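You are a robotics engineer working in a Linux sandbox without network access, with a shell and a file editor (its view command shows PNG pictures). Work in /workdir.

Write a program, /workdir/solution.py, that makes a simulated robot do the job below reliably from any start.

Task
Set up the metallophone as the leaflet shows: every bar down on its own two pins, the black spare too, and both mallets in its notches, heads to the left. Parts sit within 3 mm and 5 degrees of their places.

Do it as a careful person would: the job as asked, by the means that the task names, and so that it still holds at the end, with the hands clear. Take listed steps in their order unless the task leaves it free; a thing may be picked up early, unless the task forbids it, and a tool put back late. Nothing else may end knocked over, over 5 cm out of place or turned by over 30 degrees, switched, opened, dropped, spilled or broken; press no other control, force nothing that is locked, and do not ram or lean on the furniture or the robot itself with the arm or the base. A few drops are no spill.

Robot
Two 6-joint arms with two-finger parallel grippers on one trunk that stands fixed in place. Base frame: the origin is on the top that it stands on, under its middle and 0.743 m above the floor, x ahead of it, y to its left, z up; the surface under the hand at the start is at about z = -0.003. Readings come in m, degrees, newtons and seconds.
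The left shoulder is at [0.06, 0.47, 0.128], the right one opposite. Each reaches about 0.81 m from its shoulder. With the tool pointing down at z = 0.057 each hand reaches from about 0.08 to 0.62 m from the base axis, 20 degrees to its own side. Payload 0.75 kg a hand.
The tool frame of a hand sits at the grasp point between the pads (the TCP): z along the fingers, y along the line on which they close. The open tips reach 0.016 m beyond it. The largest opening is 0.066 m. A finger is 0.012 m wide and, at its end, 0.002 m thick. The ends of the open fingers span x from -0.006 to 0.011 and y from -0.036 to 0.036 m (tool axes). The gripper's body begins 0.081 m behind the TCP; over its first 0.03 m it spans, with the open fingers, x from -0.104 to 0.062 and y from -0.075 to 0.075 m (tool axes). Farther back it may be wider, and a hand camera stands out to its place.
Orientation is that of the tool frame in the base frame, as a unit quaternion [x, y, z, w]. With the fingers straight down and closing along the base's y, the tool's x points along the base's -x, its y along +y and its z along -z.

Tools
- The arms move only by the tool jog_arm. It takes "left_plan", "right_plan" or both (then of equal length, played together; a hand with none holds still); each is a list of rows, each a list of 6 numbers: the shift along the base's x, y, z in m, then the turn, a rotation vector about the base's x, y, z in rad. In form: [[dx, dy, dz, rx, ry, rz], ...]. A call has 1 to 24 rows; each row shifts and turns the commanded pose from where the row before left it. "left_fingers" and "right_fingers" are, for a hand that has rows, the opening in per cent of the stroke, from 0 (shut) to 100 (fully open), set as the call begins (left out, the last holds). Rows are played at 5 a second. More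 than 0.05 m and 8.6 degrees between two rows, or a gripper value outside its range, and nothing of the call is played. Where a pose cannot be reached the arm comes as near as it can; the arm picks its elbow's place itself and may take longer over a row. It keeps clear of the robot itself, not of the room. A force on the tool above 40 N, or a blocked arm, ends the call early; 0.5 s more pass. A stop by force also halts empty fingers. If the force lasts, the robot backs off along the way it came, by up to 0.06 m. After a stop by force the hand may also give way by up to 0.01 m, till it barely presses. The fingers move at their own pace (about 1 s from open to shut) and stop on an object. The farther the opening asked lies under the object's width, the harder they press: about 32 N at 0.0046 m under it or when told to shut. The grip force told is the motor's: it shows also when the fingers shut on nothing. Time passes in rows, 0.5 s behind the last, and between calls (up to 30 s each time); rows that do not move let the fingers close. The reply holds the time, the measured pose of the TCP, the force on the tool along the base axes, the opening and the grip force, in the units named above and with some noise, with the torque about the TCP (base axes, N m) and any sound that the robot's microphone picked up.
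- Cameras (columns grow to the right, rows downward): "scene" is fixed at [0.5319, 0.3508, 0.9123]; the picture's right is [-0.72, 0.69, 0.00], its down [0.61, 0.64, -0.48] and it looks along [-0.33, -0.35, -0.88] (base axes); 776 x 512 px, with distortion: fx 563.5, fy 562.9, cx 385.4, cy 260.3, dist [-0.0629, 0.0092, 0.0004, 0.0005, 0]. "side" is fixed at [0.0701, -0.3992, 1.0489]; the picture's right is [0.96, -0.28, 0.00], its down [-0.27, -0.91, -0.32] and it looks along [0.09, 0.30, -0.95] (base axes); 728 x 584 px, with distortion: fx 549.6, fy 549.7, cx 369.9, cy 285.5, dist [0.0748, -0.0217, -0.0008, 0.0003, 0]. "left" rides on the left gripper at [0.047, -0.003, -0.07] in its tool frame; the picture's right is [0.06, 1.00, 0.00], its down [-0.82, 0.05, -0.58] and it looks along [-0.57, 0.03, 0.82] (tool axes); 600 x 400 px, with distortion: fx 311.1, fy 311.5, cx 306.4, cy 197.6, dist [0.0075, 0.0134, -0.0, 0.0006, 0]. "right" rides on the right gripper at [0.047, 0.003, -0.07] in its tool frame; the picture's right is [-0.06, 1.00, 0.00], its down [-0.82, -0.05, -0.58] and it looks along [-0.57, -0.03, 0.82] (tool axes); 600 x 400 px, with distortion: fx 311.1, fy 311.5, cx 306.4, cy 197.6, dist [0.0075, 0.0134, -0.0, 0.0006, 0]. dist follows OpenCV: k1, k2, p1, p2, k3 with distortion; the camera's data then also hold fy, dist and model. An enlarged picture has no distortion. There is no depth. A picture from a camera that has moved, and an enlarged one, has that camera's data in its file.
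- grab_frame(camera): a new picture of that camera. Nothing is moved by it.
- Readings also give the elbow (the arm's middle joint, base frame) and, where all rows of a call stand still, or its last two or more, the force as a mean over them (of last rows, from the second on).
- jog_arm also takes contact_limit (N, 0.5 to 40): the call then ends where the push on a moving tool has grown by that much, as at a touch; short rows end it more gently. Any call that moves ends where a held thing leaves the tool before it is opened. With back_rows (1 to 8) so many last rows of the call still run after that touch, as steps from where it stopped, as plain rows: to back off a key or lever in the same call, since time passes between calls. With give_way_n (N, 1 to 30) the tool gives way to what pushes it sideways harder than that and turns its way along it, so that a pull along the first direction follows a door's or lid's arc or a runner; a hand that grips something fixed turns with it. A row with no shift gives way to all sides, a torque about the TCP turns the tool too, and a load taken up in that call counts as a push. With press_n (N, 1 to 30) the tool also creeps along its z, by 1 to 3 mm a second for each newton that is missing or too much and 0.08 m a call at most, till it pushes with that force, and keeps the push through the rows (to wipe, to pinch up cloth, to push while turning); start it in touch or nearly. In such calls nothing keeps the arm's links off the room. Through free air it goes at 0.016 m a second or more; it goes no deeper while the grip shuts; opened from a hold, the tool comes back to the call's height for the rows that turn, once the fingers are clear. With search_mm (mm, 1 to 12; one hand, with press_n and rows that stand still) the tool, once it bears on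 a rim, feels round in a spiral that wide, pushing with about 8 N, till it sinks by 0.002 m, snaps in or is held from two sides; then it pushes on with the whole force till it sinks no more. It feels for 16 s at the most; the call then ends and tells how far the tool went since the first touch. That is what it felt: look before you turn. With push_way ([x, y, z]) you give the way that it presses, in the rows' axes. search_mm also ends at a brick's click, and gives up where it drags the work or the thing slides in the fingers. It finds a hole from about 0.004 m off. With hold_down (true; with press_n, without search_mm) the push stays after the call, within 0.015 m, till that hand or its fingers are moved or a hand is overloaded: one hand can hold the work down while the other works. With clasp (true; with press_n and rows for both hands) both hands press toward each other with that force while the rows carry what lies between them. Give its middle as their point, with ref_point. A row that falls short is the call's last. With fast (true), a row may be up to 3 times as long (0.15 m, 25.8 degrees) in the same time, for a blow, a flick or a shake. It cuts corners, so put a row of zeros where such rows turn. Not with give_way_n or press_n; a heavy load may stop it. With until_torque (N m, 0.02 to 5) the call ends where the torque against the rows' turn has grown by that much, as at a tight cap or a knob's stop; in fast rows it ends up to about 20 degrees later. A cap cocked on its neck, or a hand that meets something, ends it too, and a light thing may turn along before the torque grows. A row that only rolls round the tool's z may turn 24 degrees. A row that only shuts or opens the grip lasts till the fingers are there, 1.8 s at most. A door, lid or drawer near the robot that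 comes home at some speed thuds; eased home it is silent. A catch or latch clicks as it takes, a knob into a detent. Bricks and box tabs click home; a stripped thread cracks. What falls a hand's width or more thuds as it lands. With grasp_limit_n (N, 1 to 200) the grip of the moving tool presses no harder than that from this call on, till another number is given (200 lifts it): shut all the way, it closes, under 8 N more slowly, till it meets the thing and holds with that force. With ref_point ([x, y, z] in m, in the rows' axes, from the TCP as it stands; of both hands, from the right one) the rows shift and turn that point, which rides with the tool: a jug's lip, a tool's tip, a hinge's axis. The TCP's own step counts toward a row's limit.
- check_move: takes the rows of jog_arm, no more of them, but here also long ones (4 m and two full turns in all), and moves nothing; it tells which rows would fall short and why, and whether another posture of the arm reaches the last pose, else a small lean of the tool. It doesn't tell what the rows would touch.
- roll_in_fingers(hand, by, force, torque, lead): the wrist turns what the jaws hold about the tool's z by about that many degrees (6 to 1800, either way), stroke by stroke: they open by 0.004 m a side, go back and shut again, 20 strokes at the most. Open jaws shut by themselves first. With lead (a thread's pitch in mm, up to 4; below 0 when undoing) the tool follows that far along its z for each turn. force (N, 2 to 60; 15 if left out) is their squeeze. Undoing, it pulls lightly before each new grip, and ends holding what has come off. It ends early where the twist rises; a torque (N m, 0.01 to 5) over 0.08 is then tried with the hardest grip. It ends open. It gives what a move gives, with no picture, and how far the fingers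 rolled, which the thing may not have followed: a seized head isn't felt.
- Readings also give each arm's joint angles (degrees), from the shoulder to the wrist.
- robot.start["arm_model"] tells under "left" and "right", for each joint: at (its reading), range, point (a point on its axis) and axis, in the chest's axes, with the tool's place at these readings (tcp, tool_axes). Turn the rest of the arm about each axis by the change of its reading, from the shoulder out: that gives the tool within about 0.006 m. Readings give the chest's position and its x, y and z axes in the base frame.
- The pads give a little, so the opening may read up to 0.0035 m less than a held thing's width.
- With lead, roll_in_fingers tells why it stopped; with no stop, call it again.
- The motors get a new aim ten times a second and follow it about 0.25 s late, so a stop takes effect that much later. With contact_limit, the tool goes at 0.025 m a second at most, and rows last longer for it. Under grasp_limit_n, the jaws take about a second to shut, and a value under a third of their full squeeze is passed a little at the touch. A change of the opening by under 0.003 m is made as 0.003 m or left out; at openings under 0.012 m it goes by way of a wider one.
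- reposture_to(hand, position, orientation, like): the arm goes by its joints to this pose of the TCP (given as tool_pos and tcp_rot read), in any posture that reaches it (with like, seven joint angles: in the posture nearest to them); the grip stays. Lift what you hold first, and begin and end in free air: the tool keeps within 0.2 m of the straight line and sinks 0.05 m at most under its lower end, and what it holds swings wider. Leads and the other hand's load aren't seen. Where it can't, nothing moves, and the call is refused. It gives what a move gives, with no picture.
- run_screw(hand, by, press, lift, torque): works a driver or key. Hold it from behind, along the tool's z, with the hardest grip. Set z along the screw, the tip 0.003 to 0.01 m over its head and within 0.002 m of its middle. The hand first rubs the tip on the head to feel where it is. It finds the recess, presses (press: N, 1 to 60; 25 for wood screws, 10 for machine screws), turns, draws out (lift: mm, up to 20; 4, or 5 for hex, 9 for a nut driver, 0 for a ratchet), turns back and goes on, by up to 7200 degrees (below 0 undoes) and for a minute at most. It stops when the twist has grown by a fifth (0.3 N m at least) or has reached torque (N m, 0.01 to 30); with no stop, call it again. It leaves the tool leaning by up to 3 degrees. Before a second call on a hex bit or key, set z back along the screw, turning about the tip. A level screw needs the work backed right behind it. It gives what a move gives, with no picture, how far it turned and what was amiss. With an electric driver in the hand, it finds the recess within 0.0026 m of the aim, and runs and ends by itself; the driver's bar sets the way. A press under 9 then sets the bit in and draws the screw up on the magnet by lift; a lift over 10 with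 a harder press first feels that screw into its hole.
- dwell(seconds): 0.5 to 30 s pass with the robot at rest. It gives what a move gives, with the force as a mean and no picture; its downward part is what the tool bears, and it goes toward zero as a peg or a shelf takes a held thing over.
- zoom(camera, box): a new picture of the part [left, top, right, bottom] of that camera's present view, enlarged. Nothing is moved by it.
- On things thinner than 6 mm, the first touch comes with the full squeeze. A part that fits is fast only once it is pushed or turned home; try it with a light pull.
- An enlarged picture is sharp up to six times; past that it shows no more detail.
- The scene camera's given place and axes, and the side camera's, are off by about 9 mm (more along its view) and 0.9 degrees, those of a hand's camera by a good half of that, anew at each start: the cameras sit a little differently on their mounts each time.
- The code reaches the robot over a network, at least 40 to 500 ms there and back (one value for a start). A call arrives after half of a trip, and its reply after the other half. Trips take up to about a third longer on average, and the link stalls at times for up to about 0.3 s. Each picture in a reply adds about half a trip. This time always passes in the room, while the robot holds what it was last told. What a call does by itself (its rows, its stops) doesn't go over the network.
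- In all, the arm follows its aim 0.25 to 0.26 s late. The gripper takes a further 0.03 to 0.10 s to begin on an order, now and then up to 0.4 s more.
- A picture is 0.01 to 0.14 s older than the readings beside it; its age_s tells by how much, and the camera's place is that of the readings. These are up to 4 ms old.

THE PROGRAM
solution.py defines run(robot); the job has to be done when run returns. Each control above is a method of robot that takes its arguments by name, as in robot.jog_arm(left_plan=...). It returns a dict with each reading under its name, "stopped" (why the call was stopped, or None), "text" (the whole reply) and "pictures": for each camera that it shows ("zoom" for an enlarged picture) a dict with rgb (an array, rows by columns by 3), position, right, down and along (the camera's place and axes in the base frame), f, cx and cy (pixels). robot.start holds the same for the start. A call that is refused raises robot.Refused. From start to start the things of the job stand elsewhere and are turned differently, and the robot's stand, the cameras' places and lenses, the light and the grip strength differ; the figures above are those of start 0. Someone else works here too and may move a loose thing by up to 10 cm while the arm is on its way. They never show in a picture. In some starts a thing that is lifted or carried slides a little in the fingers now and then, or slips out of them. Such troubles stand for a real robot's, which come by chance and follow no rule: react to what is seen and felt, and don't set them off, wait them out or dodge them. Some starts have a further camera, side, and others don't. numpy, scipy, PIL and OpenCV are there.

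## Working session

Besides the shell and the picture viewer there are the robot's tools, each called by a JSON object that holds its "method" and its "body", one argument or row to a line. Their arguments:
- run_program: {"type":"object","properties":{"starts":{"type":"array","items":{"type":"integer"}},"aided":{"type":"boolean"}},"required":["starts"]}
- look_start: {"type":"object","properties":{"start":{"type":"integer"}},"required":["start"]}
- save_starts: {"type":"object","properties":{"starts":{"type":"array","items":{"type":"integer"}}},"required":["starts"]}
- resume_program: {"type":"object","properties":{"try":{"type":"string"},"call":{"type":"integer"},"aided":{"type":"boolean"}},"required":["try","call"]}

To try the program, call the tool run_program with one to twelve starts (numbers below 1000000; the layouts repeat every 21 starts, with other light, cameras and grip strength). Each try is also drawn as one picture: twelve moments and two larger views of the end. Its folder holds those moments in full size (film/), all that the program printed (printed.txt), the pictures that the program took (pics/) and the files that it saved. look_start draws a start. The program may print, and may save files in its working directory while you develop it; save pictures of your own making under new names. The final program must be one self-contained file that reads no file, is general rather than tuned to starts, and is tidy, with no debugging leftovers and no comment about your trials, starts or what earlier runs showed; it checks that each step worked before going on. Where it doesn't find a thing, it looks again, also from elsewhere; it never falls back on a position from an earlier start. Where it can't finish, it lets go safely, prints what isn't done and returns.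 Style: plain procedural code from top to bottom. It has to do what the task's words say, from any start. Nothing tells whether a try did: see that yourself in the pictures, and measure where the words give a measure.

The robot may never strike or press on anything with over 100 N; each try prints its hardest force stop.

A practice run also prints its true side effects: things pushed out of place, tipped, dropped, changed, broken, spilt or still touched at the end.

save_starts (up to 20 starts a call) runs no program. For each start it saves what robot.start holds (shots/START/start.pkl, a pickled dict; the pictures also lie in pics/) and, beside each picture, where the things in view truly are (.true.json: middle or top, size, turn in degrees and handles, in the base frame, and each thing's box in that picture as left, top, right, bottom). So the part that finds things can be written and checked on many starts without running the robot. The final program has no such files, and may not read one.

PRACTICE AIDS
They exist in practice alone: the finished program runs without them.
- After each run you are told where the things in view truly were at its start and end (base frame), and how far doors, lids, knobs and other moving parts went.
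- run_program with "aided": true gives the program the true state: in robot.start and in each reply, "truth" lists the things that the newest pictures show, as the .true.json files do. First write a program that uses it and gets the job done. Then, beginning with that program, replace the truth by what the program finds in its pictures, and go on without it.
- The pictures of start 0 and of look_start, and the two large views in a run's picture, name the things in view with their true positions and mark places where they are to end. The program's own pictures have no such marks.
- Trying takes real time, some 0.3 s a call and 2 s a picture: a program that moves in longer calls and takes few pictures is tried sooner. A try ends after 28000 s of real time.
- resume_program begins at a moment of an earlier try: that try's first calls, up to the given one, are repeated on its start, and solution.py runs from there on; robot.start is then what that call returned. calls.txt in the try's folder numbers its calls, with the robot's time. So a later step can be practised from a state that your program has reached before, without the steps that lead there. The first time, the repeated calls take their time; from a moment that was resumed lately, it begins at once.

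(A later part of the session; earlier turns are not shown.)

```bash
cd /workdir; cat src/h_job.py | head -520
```

```text
# ---------------------------------------------------------------- taking and setting down

def above(arm, T):
    """A tool pose raised to where the hand can come and go."""
    return lifted(arm, T, max(TRAVEL, lowest_point(arm, T) + 0.05))


def hover_over(job, part, move):
    """Brings the open hand over a part so that its camera sees it, and takes a picture."""
    arm = move.arm
    take_turn(job, arm)
    ahead = 0.012 if part.is_bar else 0.08 + move.way * (0.092 - move.place)
    for share in (1, 0.5, 0):
        T = above(arm, part.T @ pose((0, share * ahead * move.way, 0)) @ move.grip)
        if joints_for(arm, T) is not None:
            break
    travel(arm, T)
    view = look(arm)
    if over_frame(job, part.T, 0):
        need_frame(job, arm, view, 1)
    return view


def note_seat(job, part, T):
    """Counts a part as seated if this pose has it down in its seat, and tells whether it does."""
    miss = moved(inv(job.frame @ part.seat) @ T, part.keys) - part.keys
    seated = norm(miss[:, :2] / part.play).max() < 1 and np.abs(miss[:, 2]).max() < 3.5 * MM
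    if seated:
        rest = inv(job.frame) @ T
        part.rest = flat(*rest[:2, 3], part.seat[2, 3], yaw_of(rest))
    return seated


def sight_seated(job, view, part):
    """Tells whether a seated part still shows in its seat, and notes how it lies within its play there."""
    fit = fit_part(job, view, part, job.frame @ part.rest, (1, 1 if part.is_bar else 2.5, 0.2), (0.2, 0.2, 0.8))
    return fit.found and note_seat(job, part, fit.T)


def inspect(job, part, move):
    """Looks at a part from above and brings what is known of it up to date."""
    view = hover_over(job, part, move)
    if not sight_part(job, view, part):
        part.ruled_out.append(part.T[:2, 3])
        part.score = 0.0
        raise Setback('the %s is not where it was seen' % part.name)
    if part.is_bar:
        read_letter(view, part)
    if not to_be_turned(part):
        note_seat(job, part, part.T)
    for other in job.parts:
        if other is not part and other.rest is not None and gap_between(job.frame @ other.rest, part, part.T) < 0.06:
            sight_seated(job, view, other)


def holds(arm, part):
    return part.width - part.sinks < arm.width < part.width + 0.5 * MM


def reach_for(job, part, move):
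    """Brings the open fingers down on both sides of a part; tells whether they got there."""
    arm, clear = move.arm, UP * (part.thick + DEPTH + 0.012)
    start = above(arm, part.T @ move.grip)
    if norm(step_between(tool_pose(arm), start) * [1, 1, 0, 0.1, 0.1, 0.1]) > 0.035:
        travel(arm, start, 0)
    jog(arm, np.zeros((1, 6)), move.opening)
    for attempt in range(7):
        come_down(arm, shifted(part.T @ move.grip, clear))
        if (tool_pose(arm) - part.T @ move.grip)[2, 3] > clear[2] + 9 * MM or not sight_again(job, arm, part):
            return False
        miss = twist_of(inv(shifted(part.T @ move.grip, clear)) @ tool_pose(arm))
        if abs(miss[1]) < (move.opening - part.width) * (0.3 + 0.03 * attempt) and norm(miss[:3]) < 9 * MM:
            break
    else:
        return False
    held_back = 0.0
    for _ in range(3):
        go(arm, part.T @ move.grip, 0.005, settle=3)
        held_back += (tool_pose(arm) - part.T @ move.grip)[2, 3]
        sight_again(job, arm, part)
        too_high = (tool_pose(arm) - part.T @ move.grip)[2, 3]
        if -2.5 * MM < too_high < 2 * MM or held_back > 5.5 * MM:
            break
    return too_high < 5 * MM


def shut_on(part, move):
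    """Shuts the fingers on a part, which they turn square to themselves."""
    arm = move.arm
    jog(arm, np.zeros((3, 6)), 0.0)
    if not holds(arm, part):
        jog(arm, np.zeros((2, 6)), max(move.opening, arm.width + SLIM))
        raise Setback('the fingers did not get hold of the %s' % part.name)
    grip = inv(tool_pose(arm)) @ part.T
    along = unit(grip[:3, 1] * [1, 0, 1])
    across = np.array([0, np.sign(grip[1, 0]), 0]) if part.is_bar else unit(grip[:3, 0] - along * (along @ grip[:3, 0]))
    middle = moved(grip, (0, move.place, 0)) * [1, 0, 1] - along * move.place
    arm.held, arm.grip = part, pose(middle, np.array([across, along, np.cross(across, along)]).T)
    arm.move, move.source = move, arm.joints


def grasp(job, part, move):
    job.touched = True
    part.missed.append(move.place)
    if not reach_for(job, part, move):
        raise Setback('the fingers did not get down beside the %s' % part.name)
    shut_on(part, move)
    part.missed.pop()


def draw_up(arm):
    go(arm, shifted(tool_pose(arm), UP * 0.021), 0.005, settle=0)
    rise(arm)


def watch(job, arm, scale):
    """Where the held part is, seen together with the frame."""
    if not holds(arm, arm.held):
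        raise Setback('the %s has left the fingers' % arm.held.name)
    view = look(arm)
    sight_load(job, arm, view, scale)
    need_frame(job, arm, view, scale)
    return tool_pose(arm) @ arm.grip


def let_go(arm, opening):
    part, arm.held = arm.held, None
    part.T = level(tool_pose(arm) @ arm.grip)
    arm.move.grip = inv(part.T) @ tool_pose(arm)
    jog(arm, np.zeros((3, 6)), opening)
    draw_up(arm)


def slip_in(job, arm, goal):
    """Lowers the held part from right above its seat; tells whether the seat has taken it, and lifts it off if not.

    A round stick that is well past the corner of its notch drops in by itself.
    """
    part = arm.held
    for _ in range(2):
        go(arm, shifted(goal, UP * (part.entry - 7 * MM)) @ inv(arm.grip), 0.003)
        aside, heights = misfit(part, watch(job, arm, 0.6), goal)
        if aside < 2.5 * MM and heights.max() < part.entry - 3.5 * MM:
            go(arm, shifted(tool_pose(arm), -UP * (heights.mean() + 0.5 * MM)), 0.003, settle=2)
            return True
        if not part.is_bar and aside < 3.5 * MM and heights.min() < 2.5 * MM and heights.max() < 5.7 * MM:
            return True
        if aside > 2 * MM or (not part.is_bar and np.ptp(heights) > 4.5 * MM):
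            break
    go(arm, shifted(tool_pose(arm), UP * (part.entry + 8 * MM - heights.min())), 0.005)
    watch(job, arm, 1)
    return False


def seat_load(job, arm, seat):
    """Steers the held part till its keys are right above their seats, and sets it down; a new try swings it a little."""
    part, goal, swings = arm.held, seat, cycle((0.35, -0.35, 0, 0.7, -0.7))
    for attempt in range(12):
        come_down(arm, shifted(goal, UP * (part.entry + 4.5 * MM)) @ inv(arm.grip), 0.85 if attempt else 1.0)
        aside, heights = misfit(part, watch(job, arm, 0.4 if attempt else 0.7), goal)
        lined_up = aside < (1.3 + 0.06 * attempt) * MM and np.ptp(heights) < (3 if part.is_bar else 6) * MM
        if lined_up and heights.mean() < part.entry + 0.009:
            if slip_in(job, arm, goal):
                return let_go(arm, part.width + SLIM)
            goal = seat @ flat(0, 0, 0, next(swings) * DEG)
    job.frame_in_doubt = True
    raise Setback('the %s does not go into its seat' % part.name)


def lay_down(job, arm, T):
    """Lowers the hand over a place on the frame's board till it or its load touches, and lets go."""
    go(arm, shifted(T, UP * (BOARD * MM + 0.03 - lowest_point(arm, T))), settle=3)
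    watch(job, arm, 0.7)
    held_back, gap = 0.0, 1.0
    while gap > 1.5 * MM and held_back < 7 * MM:
        go(arm, shifted(T, UP * (BOARD * MM - lowest_point(arm, T))), 0.004, settle=3)
        gap = lowest_point(arm, tool_pose(arm)) - BOARD * MM
        held_back += gap
    let_go(arm, arm.held.width + 0.012)


def take_over(job, bar, move):
    """Steers the open fingers to a bar that the other hand holds up, look by look, and shuts them."""
    arm, gaps = move.arm, [0.05, 0.02, 0.0]
    for attempt in range(9):
        miss = sight_offered(job, arm, bar, attempt == 0) @ move.grip @ pose(-UP * gaps[0])
        miss = twist_of(inv(miss) @ tool_pose(arm))
        if norm(miss / [0.007, 0.003, 0.002, 0.07, 0.07, 0.07]) < (2.5 if gaps[0] else 1):
            gaps.pop(0)
        if not gaps:
            return shut_on(bar, move)
        go(arm, bar.T @ move.grip @ pose(-UP * gaps[0]), 0.006)
    raise Setback('the %s hand does not get to the %s' % (arm.name, bar.name))


def turn_over(job, giver):
    """Passes a bar that was taken face down to the other hand, which then holds it face up; returns that arm."""
    bar, taker = giver.held, next(arm for arm in job.arms if arm is not giver)
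    bar.turnings += 1
    meeting, move = plan_hand_over(job, giver, taker)
    take_turn(job, giver)
    rise(giver, 0.15)
    travel(giver, meeting @ OVER @ inv(giver.grip))
    bar.T = tool_pose(giver) @ giver.grip @ OVER
    travel(taker, bar.T @ move.grip @ pose((0.02, 0, -0.08)))
    take_over(job, bar, move)
    giver.held, bar.face_down, move.source = None, False, joints_for(taker, job.frame @ move.goal @ move.grip)
    jog(giver, np.zeros((3, 6)), 0.05)
    go(giver, tool_pose(giver) @ pose(-UP * 0.05), settle=0)
    return taker


def put_back(job, arm):
    """Returns the held part to where it was taken from."""
    take_turn(job, arm)
    T = tool_at(arm, arm.move.source + arm.offset)[0]
    arm.held.missed.append(arm.move.place)
    arm.held.score = 0.0
    travel(arm, above(arm, T))
    come_down(arm, shifted(T, UP * 0.012))
    go(arm, T, 0.004)
    let_go(arm, arm.move.opening)


def note_losses(job):
    """A part that has left the fingers is first looked for under the hand."""
    for arm in job.arms:
        if arm.held is not None and arm.width < arm.held.width - 5.2 * MM:
            T = tool_pose(arm) @ arm.grip
            arm.held.T = flat(*T[:2, 3], 0.03 if over_frame(job, T, 0) else 0.012, yaw_of(T))
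            arm.held.ruled_out, arm.held = [], None


# ---------------------------------------------------------------- the job

def fetch(job, part):
    """Finds a part, looks at it closely and takes it, unless it sits in its seat."""
    if part.score < SURE:
        search(job, part)
    move = plan_move(job, part)
    for _ in range(3):
        arm, expected = move.arm, part.T
        inspect(job, part, move)
        if part.rest is not None:
            return
        move = plan_move(job, part)
        if move.arm is arm and norm(part.T[:2, 3] - expected[:2, 3]) < 0.05:
            grasp(job, part, move)
            return draw_up(arm)


def deliver(job, arm):
    """Takes the held part to its seat or to a place on the way."""
    part, move = arm.held, arm.move
    goal = job.frame @ move.goal
    take_turn(job, arm)
    travel(arm, above(arm, goal @ move.grip))
    watch(job, arm, 1)
    if move.seating:
        seat_load(job, arm, goal)
        inspect(job, part, move)
    else:
        lay_down(job, arm, goal @ move.grip)


def get_ready(job, part):
    """Frees the hands of other parts and of a grip that has failed twice, and settles where the frame and the arms are."""
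    for arm in job.arms:
        if arm.held is not None and (arm.held is not part or arm.move.tries >= 2):
            put_back(job, arm)
    if job.frame_in_doubt:
        locate_frame(job)
    for arm in job.arms:
        if arm.adrift:
            calibrate(job, arm)


def advance(job, part):
    """One go at a part, from whatever state the last one has left."""
    get_ready(job, part)
    if all(arm.held is None for arm in job.arms):
        fetch(job, part)
    for arm in job.arms:
        if arm.held is part:
            arm.move.tries += 1
            return deliver(job, turn_over(job, arm) if to_be_turned(part) else arm)


def attempt(job, step, *details):
    """Runs a step and tells whether it went through."""
    try:
        step(job, *details)
        return True
    except (Setback, job.robot.Refused) as trouble:
        print('Setback:', trouble)
        note_losses(job)
        return False


def set_up(job, part):
    for _ in range(9):
        if part.rest is None and part.goes < 20:
            part.goes += 1
            attempt(job, advance, part)


def centre(job, part):
    """Draws a mallet that lies in its notches along them to its place."""
    get_ready(job, part)
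    along, shift, part.T = job.frame[:3, 0], (part.seat - part.rest)[0, 3], job.frame @ part.rest
    move = best_move(job, part, part.T, [part.T])
    if move is None:
        raise Setback('the %s is out of reach' % part.name)
    arm, part.rest = move.arm, None
    hover_over(job, part, move)
    grasp(job, part, move)
    goal = shifted(tool_pose(arm), shift * along + 1.5 * MM * UP)
    for _ in range(5):
        go(arm, goal, 0.002)
        if abs((goal - tool_pose(arm))[:3, 3] @ along) < 0.6 * MM:
            break
    let_go(arm, part.width + SLIM)
    inspect(job, part, move)


def off_centre(part, limit):
    return not part.is_bar and part.rest is not None and abs((part.seat - part.rest)[0, 3]) > limit


def review(job):
    """Looks over the whole instrument; a part that doesn't show in its seat is to be looked at closely again."""
    locate_frame(job)
    doubted = [part for part in job.parts if part.rest is not None]
    for camera in job.cameras:
        wide = view_of(job.robot.start['pictures'][camera])
        corners = project(wide, moved(inv(wide.T) @ job.frame, list(product((-0.22, 0.22), (-0.15, 0.15), (0, 0.06)))))
        box = np.clip([corners.min(0), corners.max(0)], 0, wide.size - 1).astype(int).ravel().tolist()
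        view = aligned(job, view_of(job.robot.zoom(camera=camera, box=box)['pictures']['zoom']))
        doubted = [part for part in doubted if not sight_seated(job, view, part)]
        if not doubted:
            break
    for part in doubted:
        part.T, part.rest = job.frame @ part.rest, None


def stand_clear(job):
    for arm in job.arms:
        if arm.held is not None:
            put_back(job, arm)
    for arm in job.arms:
        park(arm)


def run(robot):
    cameras = [camera for camera in ('side', 'scene') if camera in robot.start['pictures']]
    job = SimpleNamespace(robot=robot, arms=[make_arm(robot, 'left'), make_arm(robot, 'right')], cameras=cameras,
                          parts=leaflet_steps(), frame=None, frame_shape=frame_shape(), frame_in_doubt=True, touched=False)
    for part in job.parts:
        part.grips = grips_for(part)
    for camera in cameras:
        note_places(job, view_of(robot.start['pictures'][camera]), job.parts[0])
    for part in job.parts:
        set_up(job, part)
    for _ in range(5):
        attempt(job, stand_clear)
        job.touched = not attempt(job, review)
        for part in job.parts:
            set_up(job, part)
            if off_centre(part, 1.6 * MM):
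                attempt(job, centre, part)
                set_up(job, part)
        if not job.touched:
            break
    for _ in range(3):
        if attempt(job, stand_clear):
            break
    missing = [part.name for part in job.parts if part.rest is None or off_centre(part, 3 * MM)]
    print('Not done: ' + ', '.join(missing) if missing else 'The metallophone is set up.')
```

```bash
cd /workdir; cat src/b_model.py src/c_track.py
```

```text
# ---------------------------------------------------------------- shapes of the things (sizes in mm)

COLOURS = {'red': (175, 35, 38), 'orange': (215, 105, 35), 'yellow': (205, 165, 35), 'green': (45, 125, 50),
           'teal': (35, 135, 135), 'blue': (35, 65, 150), 'purple': (95, 45, 135), 'black': (38, 38, 38),
           'wood': (165, 120, 75), 'felt': (95, 35, 36), 'pin': (24, 24, 24), 'table': (195, 185, 160),
           'shade': (105, 80, 55), 'ball': (30, 70, 150), 'stick': (205, 160, 105)}
GLOSSY = ['red', 'orange', 'yellow', 'green', 'teal', 'blue', 'purple', 'black', 'ball']
SCALE = list(zip(GLOSSY, 'CDEFGAB'))
PITCH, LONGEST, SHORTER, BAR_LINE = 27.0, 172.0, 6.5, 27.0
BAR_WIDTH, BAR_THICK, HOLE, NODE = 20.0, 5.0, 3.0, 0.276
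BOARD, FELT, PIN_HEIGHT = 10.0, 42.7, 15.0
SPARE_SEAT, SPARE_LENGTH = (112.0, 104.0, 22.6), 114.0
NOTCH_BLOCKS, NOTCH_LINE, NOTCH_APART, NOTCH_FLOOR, NOTCH_TOP = (-75.0, 85.0), -88.5, 15.5, 24.0, 31.3
HEAD, STICK, STICK_END, HEAD_SEAT = 10.7, 3.35, 233.0, -110.0
FINGER = np.array([(13.5, 14.4, -13.4), (7.4, 1.9, 16.1), (7.4, 0.2, 16.1), (-2.3, 0.05, 15.8), (-15.8, 3.8, -21.4)]) * MM


def solid(kind, centre, half, colour, trust=1.0, slant=0.0, taper=1.0):
    """A box, an upright rod, a lying stick, a ball or a hole; trust is the weight of its edges in a fit."""
    A = np.diag(np.asarray(half, float) * MM)
    A[1, 0] = slant * A[0, 0]
    if kind == 'stick':
        kind, A = 'rod', A[:, [2, 0, 1]]
    return SimpleNamespace(kind=kind, c=np.asarray(centre, float) * MM, A=A, colour=colour, trust=trust, taper=taper)


def block(x, y, half_x, half_y, foot, top, colour, trust, slant=0.0):
    return solid('box', (x, y, (foot + top) / 2), (half_x, half_y, (top - foot) / 2), colour, trust, slant)


def placed(shape, T, trust=1.0):
    return [SimpleNamespace(**{**vars(s), 'c': moved(T, s.c), 'A': T[:3, :3] @ s.A, 'trust': s.trust * trust}) for s in shape]


def distance_to(shape, points):
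    """How far points are from the nearest solid of a shape; below 0 inside one."""
    best = np.full(points.shape[:-1], 1.0)
    for s in shape:
        if s.kind != 'hole':
            B = np.linalg.inv(s.A)
            beyond = (np.abs((points - s.c) @ B.T) - 1) / norm(B)
            best = np.minimum(best, norm(beyond.clip(0)) + beyond.max(-1).clip(None, 0))
    return best


def bar_shape(colour, length):
    """A bar about its middle: x across it, y along it and toward the top of its letter."""
    half = np.array((BAR_WIDTH, length, BAR_THICK)) / 2
    holes = [solid('hole', (0, side * NODE * length, half[2]), (HOLE, HOLE, 2 * half[2]), colour, 2.5) for side in (-1, 1)]
    return [solid('box', (0, 0, 0), half, colour)] + holes


def mallet_shape():
    """A mallet about the middle of its head, the stick along y."""
    return [solid('ball', (0, 0, 0), (HEAD, HEAD, HEAD), 'ball', 2.0),
            solid('stick', (0, (STICK_END + HEAD) / 2, 0), (STICK, (STICK_END - HEAD) / 2, STICK), 'stick', 0.15)]


def pin_shape(x, y, foot):
    return [solid('rod', (x, y, foot + 5.75), (1.8, 1.8, 5.75), 'pin'),
            solid('rod', (x, y, foot + PIN_HEIGHT - 1.75), (1.8, 1.8, 1.75), 'pin', taper=0.45)]


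def frame_shape():
    """The frame over the middle of its foot: x from the long bars to the short ones, y away from the player."""
    parts = [block(0, 0, 189.7, 117.7, 0, BOARD, 'wood', 0.4)]
    for side in (-1, 1):
        y, slant = BAR_LINE + side * NODE * (LONGEST - 6 * SHORTER), -side * NODE * SHORTER / PITCH
        parts += [block(0, y, 180, 6, BOARD, FELT - 2.7, 'wood', 0, slant),
                  block(0, y, 180, 4.85, FELT - 2.7, FELT, 'felt', 1, slant),
                  block(side * 176, BAR_LINE, 5, 36.7 - side * 11.7, BOARD, 38, 'wood', 0)]
        for x in PITCH * np.arange(-6, 7):
            parts += pin_shape(x, y + slant * x, FELT)
        x, y, top = np.add(SPARE_SEAT, (side * NODE * SPARE_LENGTH, 0, 0))
        parts += [block(x, y, 5.7, 9.7, BOARD, top, 'felt', 0.7)] + pin_shape(x, y, top)
    for x in NOTCH_BLOCKS:
        parts.append(block(x, NOTCH_LINE, 4.85, 28.25, BOARD, NOTCH_FLOOR, 'wood', 0.5))
        for y, half in ((0, 11.25), (-24.2, 4.05), (24.2, 4.05)):
            parts.append(block(x, NOTCH_LINE + y, 4.85, half, NOTCH_FLOOR, NOTCH_TOP, 'wood', 0.5))
    return parts


def finger_outline(width):
    """The edges by which the hand's camera sees the two fingers, in the tool's axes."""
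    parts = []
    for side in (-1, 1):
        points = (FINGER + (0, width / 2, 0)) * (1, side, 1)
        for a, b, out in zip(points, points[1:], ((1, 0, 1), (1, 0, 1), (0, -side, 0), (0, -side, 0))):
            A = np.array([out, np.cross(out, b - a), (b - a) / 2]).T
            parts.append(SimpleNamespace(kind='line', c=(a + b) / 2, A=A, colour='pin', trust=1.0, taper=1.0))
    return parts


def on_axis(*places):
    return np.array([(0, y, 0) for y in places]) * MM


def make_part(name, seat, **facts):
    """A part lies along its y. Its keys are the points that must meet the seat, which takes it from the height entry.

    play is how far across and along a seated part may seem to be from the middle of its seat; sinks is how far it may
    sink into the pads of the fingers.
    """
    return SimpleNamespace(name=name, seat=seat, T=None, score=0.0, rest=None, ruled_out=[], missed=[], goes=0,
                           strayed_from=None, face_down=False, turnings=0, **facts)


def make_bar(name, colour, letter, length, seat, yaw):
    return make_part(name, flat(*np.add(seat, (0, 0, BAR_THICK / 2)) * MM, yaw), is_bar=True, colour=colour, letter=letter,
                     length=length * MM, width=BAR_WIDTH * MM, thick=BAR_THICK * MM, belly=BAR_THICK / 2 * MM,
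                     shape=bar_shape(colour, length), play=(2.6 * MM, 2.6 * MM), sinks=2.2 * MM,
                     ends=on_axis(-length / 2, length / 2), keys=on_axis(-NODE * length, NODE * length), entry=PIN_HEIGHT * MM)


def make_mallet(name, side):
    seat = flat(*np.array((HEAD_SEAT, NOTCH_LINE + side * NOTCH_APART, NOTCH_FLOOR + STICK)) * MM, -np.pi / 2)
    return make_part(name, seat, is_bar=False, colour='ball', width=2 * STICK * MM, thick=2 * STICK * MM, belly=HEAD * MM, shape=mallet_shape(),
                     ends=on_axis(-HEAD, STICK_END), keys=on_axis(*np.subtract(NOTCH_BLOCKS, HEAD_SEAT)),
                     entry=(NOTCH_TOP - NOTCH_FLOOR) * MM, play=(2.7 * MM, 0.02), sinks=5 * MM)


def leaflet_steps():
    """The parts in the leaflet's order, each with its seat in the frame's axes."""
    parts = [make_bar('spare black bar', 'black', 'F#', SPARE_LENGTH, SPARE_SEAT, -np.pi / 2)]
    for k in range(13):
        colour, letter = SCALE[k % 7]
        name = ('long ' if k < 7 else 'short ') + colour + ' bar'
        parts.append(make_bar(name, colour, letter, LONGEST - k * SHORTER, ((k - 6) * PITCH, BAR_LINE, FELT + 0.3), 0.0))
    return parts + [make_mallet('first mallet', 1), make_mallet('second mallet', -1)]


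# ---------------------------------------------------------------- fitting shapes to a picture

OPPONENT = np.array([[0.2, 0.2, 0.2], [0.707, -0.707, 0.0], [0.408, 0.408, -0.816]], np.float32)
PALER = np.float32(0.58 * np.eye(3) + 0.14)
BOX_EDGES = np.array([np.roll([[[0, 0, 1], [a, 0, 0], [0, b, 0]]], k, axis=2)[0]
                      for k in range(3) for a in (-1, 1) for b in (-1, 1)], float)


def tone(rgb):
    """Brightness and two hue axes; differences of these don't depend on exposure or colour cast."""
    return np.log(np.asarray(rgb, np.float32) + 14) @ OPPONENT.T


def view_of(picture):
    """A picture with its camera; pale holds the tones of its colours mixed with grey, in which grain shows less."""
    R = Rotation.from_matrix(np.array([picture['right'], picture['down'], picture['along']]).T).as_matrix()
    rgb = np.asarray(picture['rgb'], np.float32)
    return SimpleNamespace(T=pose(picture['position'], R), rgb=rgb, tone=tone(rgb), pale=tone(rgb @ PALER),
                           f=np.array([picture['f'], picture.get('fy', picture['f'])]),
                           centre=np.array([picture['cx'], picture['cy']]),
                           dist=np.array(picture.get('dist', np.zeros(5))), size=np.array(rgb.shape[1::-1]),
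                           hidden=np.zeros(rgb.shape[:2], np.uint8))


def project(view, points):
    """Pixels of points given in the camera's axes."""
    depth = np.maximum(points[..., 2], 0.005)
    x, y = np.clip(points[..., 0] / depth, -2, 2), np.clip(points[..., 1] / depth, -2, 2)
    k1, k2, p1, p2, k3, fx, fy, cx, cy = np.r_[view.dist, view.f, view.centre].tolist()
    r2 = np.minimum(x * x + y * y, 2.0)
    gain = 1 + r2 * (k1 + r2 * (k2 + r2 * k3)) + 2 * (p1 * y + p2 * x)
    return np.stack([(x * gain + p2 * r2) * fx + cx, (y * gain + p1 * r2) * fy + cy], -1)


def sample(image, pixels):
    """An image's values at an array of pixels with two or more dimensions."""
    grid = pixels.reshape(pixels.shape[0], -1, 2).astype(np.float32)
    values = cv2.remap(image, grid, None, cv2.INTER_LINEAR, borderMode=cv2.BORDER_REPLICATE)
    return values.reshape(pixels.shape[:-1] + image.shape[2:])


def in_sight(view, pixels, margin=3):
    (width, height), x, y = view.size, pixels[..., 0], pixels[..., 1]
    inside = (x > margin) & (y > margin) & (x < width - 1 - margin) & (y < height - 1 - margin)
    return inside & (view.hidden[(y * inside + 0.5).astype(int), (x * inside + 0.5).astype(int)] == 0)


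def outline(s):
    """The edges of a solid given in the camera's axes: rows of start, end, outward way, and whether it is a crease."""
    if s.kind == 'box':
        along, one, two = (BOX_EDGES[:, k] @ s.A.T for k in range(3))
        middle = s.c + one + two
        normals = [unit(BOX_EDGES[:, k] @ np.linalg.inv(s.A)) for k in (1, 2)]
        front = [dot(n, unit(middle)) < -0.02 for n in normals]
        out = np.where(front[0][:, None], two, one)
        keep = front[0] | front[1]
        return (middle - along)[keep], (middle + along)[keep], unit(out)[keep], (front[0] & front[1])[keep]
    radius, axis = norm(s.A[:, 0]), s.A[:, 2]
    if s.kind == 'line':
        return (s.c - axis)[None], (s.c + axis)[None], unit(s.A.T[:1]), np.zeros(1, bool)
    if s.kind == 'rod':
        across = unit(np.cross(axis, s.c))
        out = np.array([across, -across])
        return s.c - axis + out * radius, s.c + axis + out * radius * s.taper, out, np.zeros(2, bool)
    if s.kind == 'ball':
        a = unit(np.cross(s.c, [0.3, 1, 0]))
        b = unit(np.cross(s.c, a))
        radius /= np.sqrt(max(1 - (radius / norm(s.c)) ** 2, 0.1))
    else:
        a, b = unit(s.A[:, 0]), unit(s.A[:, 1])
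    angle = np.linspace(0, 2 * np.pi, 17)[:, None]
    ring = np.cos(angle) * a + np.sin(angle) * b
    out = unit(ring[1:] + ring[:-1]) * (1 if s.kind == 'ball' else -1)
    ring = s.c + ring * radius * 1.015
    start, end = ring[:-1], ring[1:]
    if s.kind == 'hole':
        lower = (start + end) / 2 - axis
        shows = norm(lower * (s.c @ axis / (lower @ axis))[:, None] - s.c) < 0.75 * radius
        start, end, out = np.r_[start, start[shows] - axis], np.r_[end, end[shows] - axis], np.r_[out, out[shows]]
    return start, end, out, np.zeros(len(out), bool)


def first_hit(solids, rays, skip):
    """For rays from the camera: the solid that each meets first (-1 for none), and at what multiple of its length."""
    best, which = np.full(len(rays), np.inf), np.full(len(rays), -1)
    for k, s in enumerate(solids):
        if s.kind in ('hole', 'line'):
            continue
        B = np.linalg.inv(s.A * ([0.85, 0.85, 1] if s.kind == 'rod' else 0.8 if s.kind == 'ball' else 1))
        origin, way = -B @ s.c[:, None], B @ rays.T + 1e-12
        a, b = (-1 - origin) / way, (1 - origin) / way
        near, far = np.minimum(a, b).max(0), np.maximum(a, b).min(0)
        hit = (near < far) & (near > 0) & (near < best) & (skip != k)
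        for hole in solids[k + 1:k + 3]:
            if hole.kind == 'hole':
                hit[hit] = norm(rays[hit] * near[hit, None] - hole.c) > norm(hole.A[:, 0])
        best[hit], which[hit] = near[hit], k
    return which, best


def edge_points(view, T, shape, others, ground):
    """Points on the visible edges of a shape at T (camera's axes), with the change of tone expected across each."""
    solids = placed(shape, T) + list(others)
    rows = []
    for k, s in enumerate(solids[:len(shape)]):
        if s.trust > 0 and not (s.kind == 'hole' and s.A[:, 2] @ s.c > 0):
            edges = outline(s)
            rows.append(np.c_[edges + (np.full(len(edges[0]), k),)])
    rows = np.concatenate(rows)
    start, end = rows[:, 0:3], rows[:, 3:6]
    span = norm(end - start) * view.f[0] / np.maximum((start[:, 2] + end[:, 2]) / 2, 0.06) / 5
    count = np.clip(np.round(span), 1, 150).astype(int)
    index = np.repeat(np.arange(len(rows)), count)
    share = (np.arange(len(index)) - np.repeat(np.cumsum(count) - count, count) + 0.5) / count[index]
    points = start[index] + share[:, None] * (end - start)[index]
    pixels = project(view, points)
    keep = in_sight(view, pixels) & (points[:, 2] > 0.02)
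    points, pixels, index = points[keep], pixels[keep], index[keep]
    along, out, crease, owner = unit(end - start)[index], rows[index, 6:9], rows[index, 9] > 0, rows[index, 10].astype(int)
    tangent = project(view, points + along * MM) - pixels
    normal = unit(tangent[:, ::-1] * [1, -1])
    normal *= np.sign(np.sum(normal * (project(view, points + out * MM) - pixels), 1) + 1e-12)[:, None]
    step = np.c_[normal * points[:, 2:] / view.f * 1.5, np.zeros(len(points))]
    is_hole = np.array([s.kind == 'hole' for s in solids])[owner]
    skip = np.where(is_hole, np.where(np.array([s.kind == 'box' for s in solids])[owner - 1], owner - 1, owner - 2), owner)
    _, inner = first_hit(solids, points - step, skip)
    behind, outer = first_hit(solids, points + step, skip)
    tones = tone([COLOURS[s.colour] for s in solids] + [COLOURS[ground]])
    change = tones[behind] - tones[owner]
    free = is_hole | np.array([s.colour == 'stick' for s in solids])[owner]
    glossy = np.array([s.colour in GLOSSY for s in solids])[owner]
    plain = ~free & (crease | (norm(change) < 0.05))
    weight = np.array([s.trust for s in solids])[owner] * np.clip(span / count, 0.2, 1)[index]
    slack = 1 - 1.5 * MM / norm(points)
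    keep = (inner > slack) & (outer > 1 - 4 * MM / norm(points)) & (norm(tangent) > 0.15 * view.f[0] * MM / points[:, 2])
    keep &= ~plain | (np.array([s.colour == 'wood' for s in solids])[owner])
    change[plain] = [1, 0, 0]
    return SimpleNamespace(points=points[keep], pixels=pixels[keep], normal=normal[keep], change=unit(change[keep]),
                           plain=plain[keep], anyhow=np.float32(np.where(free, 0.8, 0.5 * glossy)[keep]),
                           long=norm(end - start)[index][keep] > 0.05, weight=(weight * np.where(plain, 0.4, 1))[keep], owner=owner[keep])


def some_of(edges, chosen):
    return SimpleNamespace(**{key: value[chosen] for key, value in vars(edges).items()})


def agreement(steps, edges):
    """How well tone steps (points, ..., 3) match those expected; a crease may step either way, some edges anyhow."""
    shape = (-1,) + (1,) * (steps.ndim - 2)
    size, along = norm(steps), dot(steps, edges.change.reshape(shape + (3,)))
    along = np.where(edges.plain.reshape(shape), np.abs(along), np.maximum(along, 0))
    return np.maximum(edges.anyhow.reshape(shape) * size, along * along / (size + 1e-6))


def find_edges(view, edges, reach):
    """For each edge point: how far along its normal the matching edge lies in the picture, and how clear it is.

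    Tones tell which edge it is; the plain pixel values tell where, since blur doesn't shift their steepest place.
    """
    offsets = np.arange(-reach - 2, reach + 2.01, 0.5)
    line = edges.pixels[:, None] + offsets[:, None] * edges.normal[:, None]
    side = edges.normal[:, None, ::-1] * [1, -1]
    profile = sum(sample(view.rgb, line + k * side) for k in (-1.5, -0.5, 0.5, 1.5)) / 4
    profile = (profile[:, :-2] + profile[:, 1:-1] + profile[:, 2:]) / 3
    steps = tone(profile[:, 4:]) - tone(profile[:, :-4])
    match, offsets = agreement(steps, edges), offsets[3:-3]
    steep = match * norm(profile[:, 4:] - profile[:, :-4]) / (norm(steps) + 1e-6)
    peak = (steep[:, 1:-1] >= steep[:, 2:]) & (steep[:, 1:-1] > steep[:, :-2])
    merit = peak * np.sqrt(match[:, 1:-1]) * np.exp(-0.5 * (offsets[1:-1] / reach) ** 2)
    at, row = merit.argmax(1) + 1, np.arange(len(match))
    before, top, after = steep[row, at - 1], steep[row, at], steep[row, at + 1]
    fine = np.clip(0.25 * (before - after) / np.minimum(before - 2 * top + after, -1e-9), -0.25, 0.25)
    return offsets[at] + fine, np.clip((match[row, at] - 0.015) / 0.06, 0, 1) * (merit.max(1) > 0)


def edge_slopes(view, T, edges):
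    """How far each edge point goes along its normal (pixels) for a twist of the shape in its own axes."""
    x, y, z = edges.points.T
    n = edges.normal * view.f
    pull = np.c_[n[:, 0] / z, n[:, 1] / z, -(n[:, 0] * x + n[:, 1] * y) / z ** 2] @ T[:3, :3]
    return np.c_[pull, np.cross(moved(inv(T), edges.points), pull)]


def search_pose(view, T, cov, edges, widest):
    """Tries many poses around T, narrowing in on the one at which the picture supports these edges best."""
    if len(edges.points) < 8:
        return T
    random = np.random.default_rng(0)
    edges = some_of(edges, random.permutation(len(edges.points))[:260])
    local = moved(inv(T), edges.points)
    pivot = pose(local.mean(0))
    prior = carry(inv(pivot)) @ cov @ carry(inv(pivot)).T
    slopes, local, stiff = edge_slopes(view, T @ pivot, edges), local - local.mean(0), np.linalg.inv(prior)
    trials = random.multivariate_normal(np.zeros(6), prior * 1.5, min(900000 // len(local), 9000))
    trials[0] = 0
    blur = np.clip(np.sqrt(np.mean(np.sum(slopes @ prior * slopes, 1))) / 4, 1.2, widest)
    while True:
        soft = cv2.GaussianBlur(view.tone, (0, 0), blur * 0.7)
        R = T[:3, :3] @ turn(trials[:, 3:])
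        points = (local @ R.reshape(-1, 3).T).reshape(len(local), -1, 3) + moved(T @ pivot, trials[:, :3])
        pixels, step = project(view, np.float32(points)), np.float32(edges.normal[:, None] * blur)
        match = agreement(sample(soft, pixels + step) - sample(soft, pixels - step), edges)
        match = np.where(in_sight(view, pixels, 0), match / (match + 0.1), 0.15)
        score = edges.weight @ match / edges.weight.sum() - 0.002 * np.sum(trials @ stiff * trials, 1)
        best = trials[np.argsort(-score)[:30]]
        if blur < 1.2:
            return T @ pivot @ twist(best[0]) @ inv(pivot)
        blur *= 0.7
        near = np.linalg.inv(slopes.T @ slopes / len(slopes) / (1.5 * blur) ** 2 + stiff * 4)
        trials = np.r_[best, np.repeat(best, 30, 0) + random.multivariate_normal(np.zeros(6), near, 900)]


def refine_pose(view, T, T0, cov, edges_at):
    """Draws a shape from T onto the nearest edges. support is the share of them that show, off the way from T0 in sigmas."""
    stiff = np.linalg.inv(cov)
    for reach in (4.0, 3.0, 2.0, 2.0):
        edges = edges_at(T)
        if len(edges.points) < 8:
            return SimpleNamespace(T=T0, support=0.0, count=0, off=0.0)
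        gap, clear = find_edges(view, edges, reach)
        slopes, so_far, d = edge_slopes(view, T, edges), twist_of(inv(T0) @ T), np.zeros(6)
        for _ in range(4):
            weight = edges.weight * clear / (1 + ((gap - slopes @ d) / (0.3 * reach)) ** 2) ** 2
            d = np.linalg.solve((slopes.T * weight) @ slopes + stiff, (slopes.T * weight) @ gap - stiff @ so_far)
        T = T @ twist(d)
    good, firm, so_far = clear * (np.abs(gap - slopes @ d) < 1.2), edges.weight * ~edges.plain, twist_of(inv(T0) @ T)
    return SimpleNamespace(T=T, support=firm @ good / (firm.sum() + 1e-9), count=firm @ good, edges=edges, good=good,
                           off=np.sqrt(so_far @ stiff @ so_far), lines=slopes[edges.long])


def merit_of(fit):
    return fit.support - 0.002 * fit.off ** 2


def fit_pose(view, T0, shape, cov, others=(), ground='table'):
    """Fits a shape expected at T0 (camera's axes) with covariance cov (its own axes) to the edges in a picture.

    A second search keeps the long edges where the first one has put them and looks for the small features alone.
    """
    def edges_at(T):
        return edge_points(view, T, shape, others, ground)

    first = refine_pose(view, search_pose(view, T0, cov, edges_at(T0), 5.0), T0, cov, edges_at)
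    if first.count < 8:
        return first
    held = first.lines.T @ first.lines / max(len(first.lines), 1) / 0.8 ** 2
    left = np.linalg.inv(held + np.linalg.inv(cov))
    T = T0 @ twist(left @ held @ twist_of(inv(T0) @ first.T))
    edges = edges_at(T)
    second = refine_pose(view, search_pose(view, T, left * 1.5, some_of(edges, ~edges.long), 2.4), T0, cov, edges_at)
    return max(first, second, key=merit_of)


def hide_fingers(view, mount, width):
    """Marks the part of a hand's picture that its fingers and their carriages cover."""
    view.hidden[:] = 0
    for side in (-1, 1):
        outer, inner = FINGER[1] + 2.2 * (FINGER[0] - FINGER[1]), FINGER[3] + 1.8 * (FINGER[4] - FINGER[3])
        finger = np.vstack([outer, FINGER[1:4], inner])
        carriage = np.array([(x, y, z) for x, z in ((27, -41), (0, -55), (22, -55), (0, -80)) for y in (8, 60)]) * MM
        for points in (finger, carriage):
            pixels = project(view, moved(inv(mount), (points + (0, width / 2, 0)) * (1, side, 1)))
            cv2.fillConvexPoly(view.hidden, cv2.convexHull(np.round(pixels).astype(np.int32)), 1)
    view.hidden = cv2.dilate(view.hidden, np.ones((9, 9), np.uint8))
```

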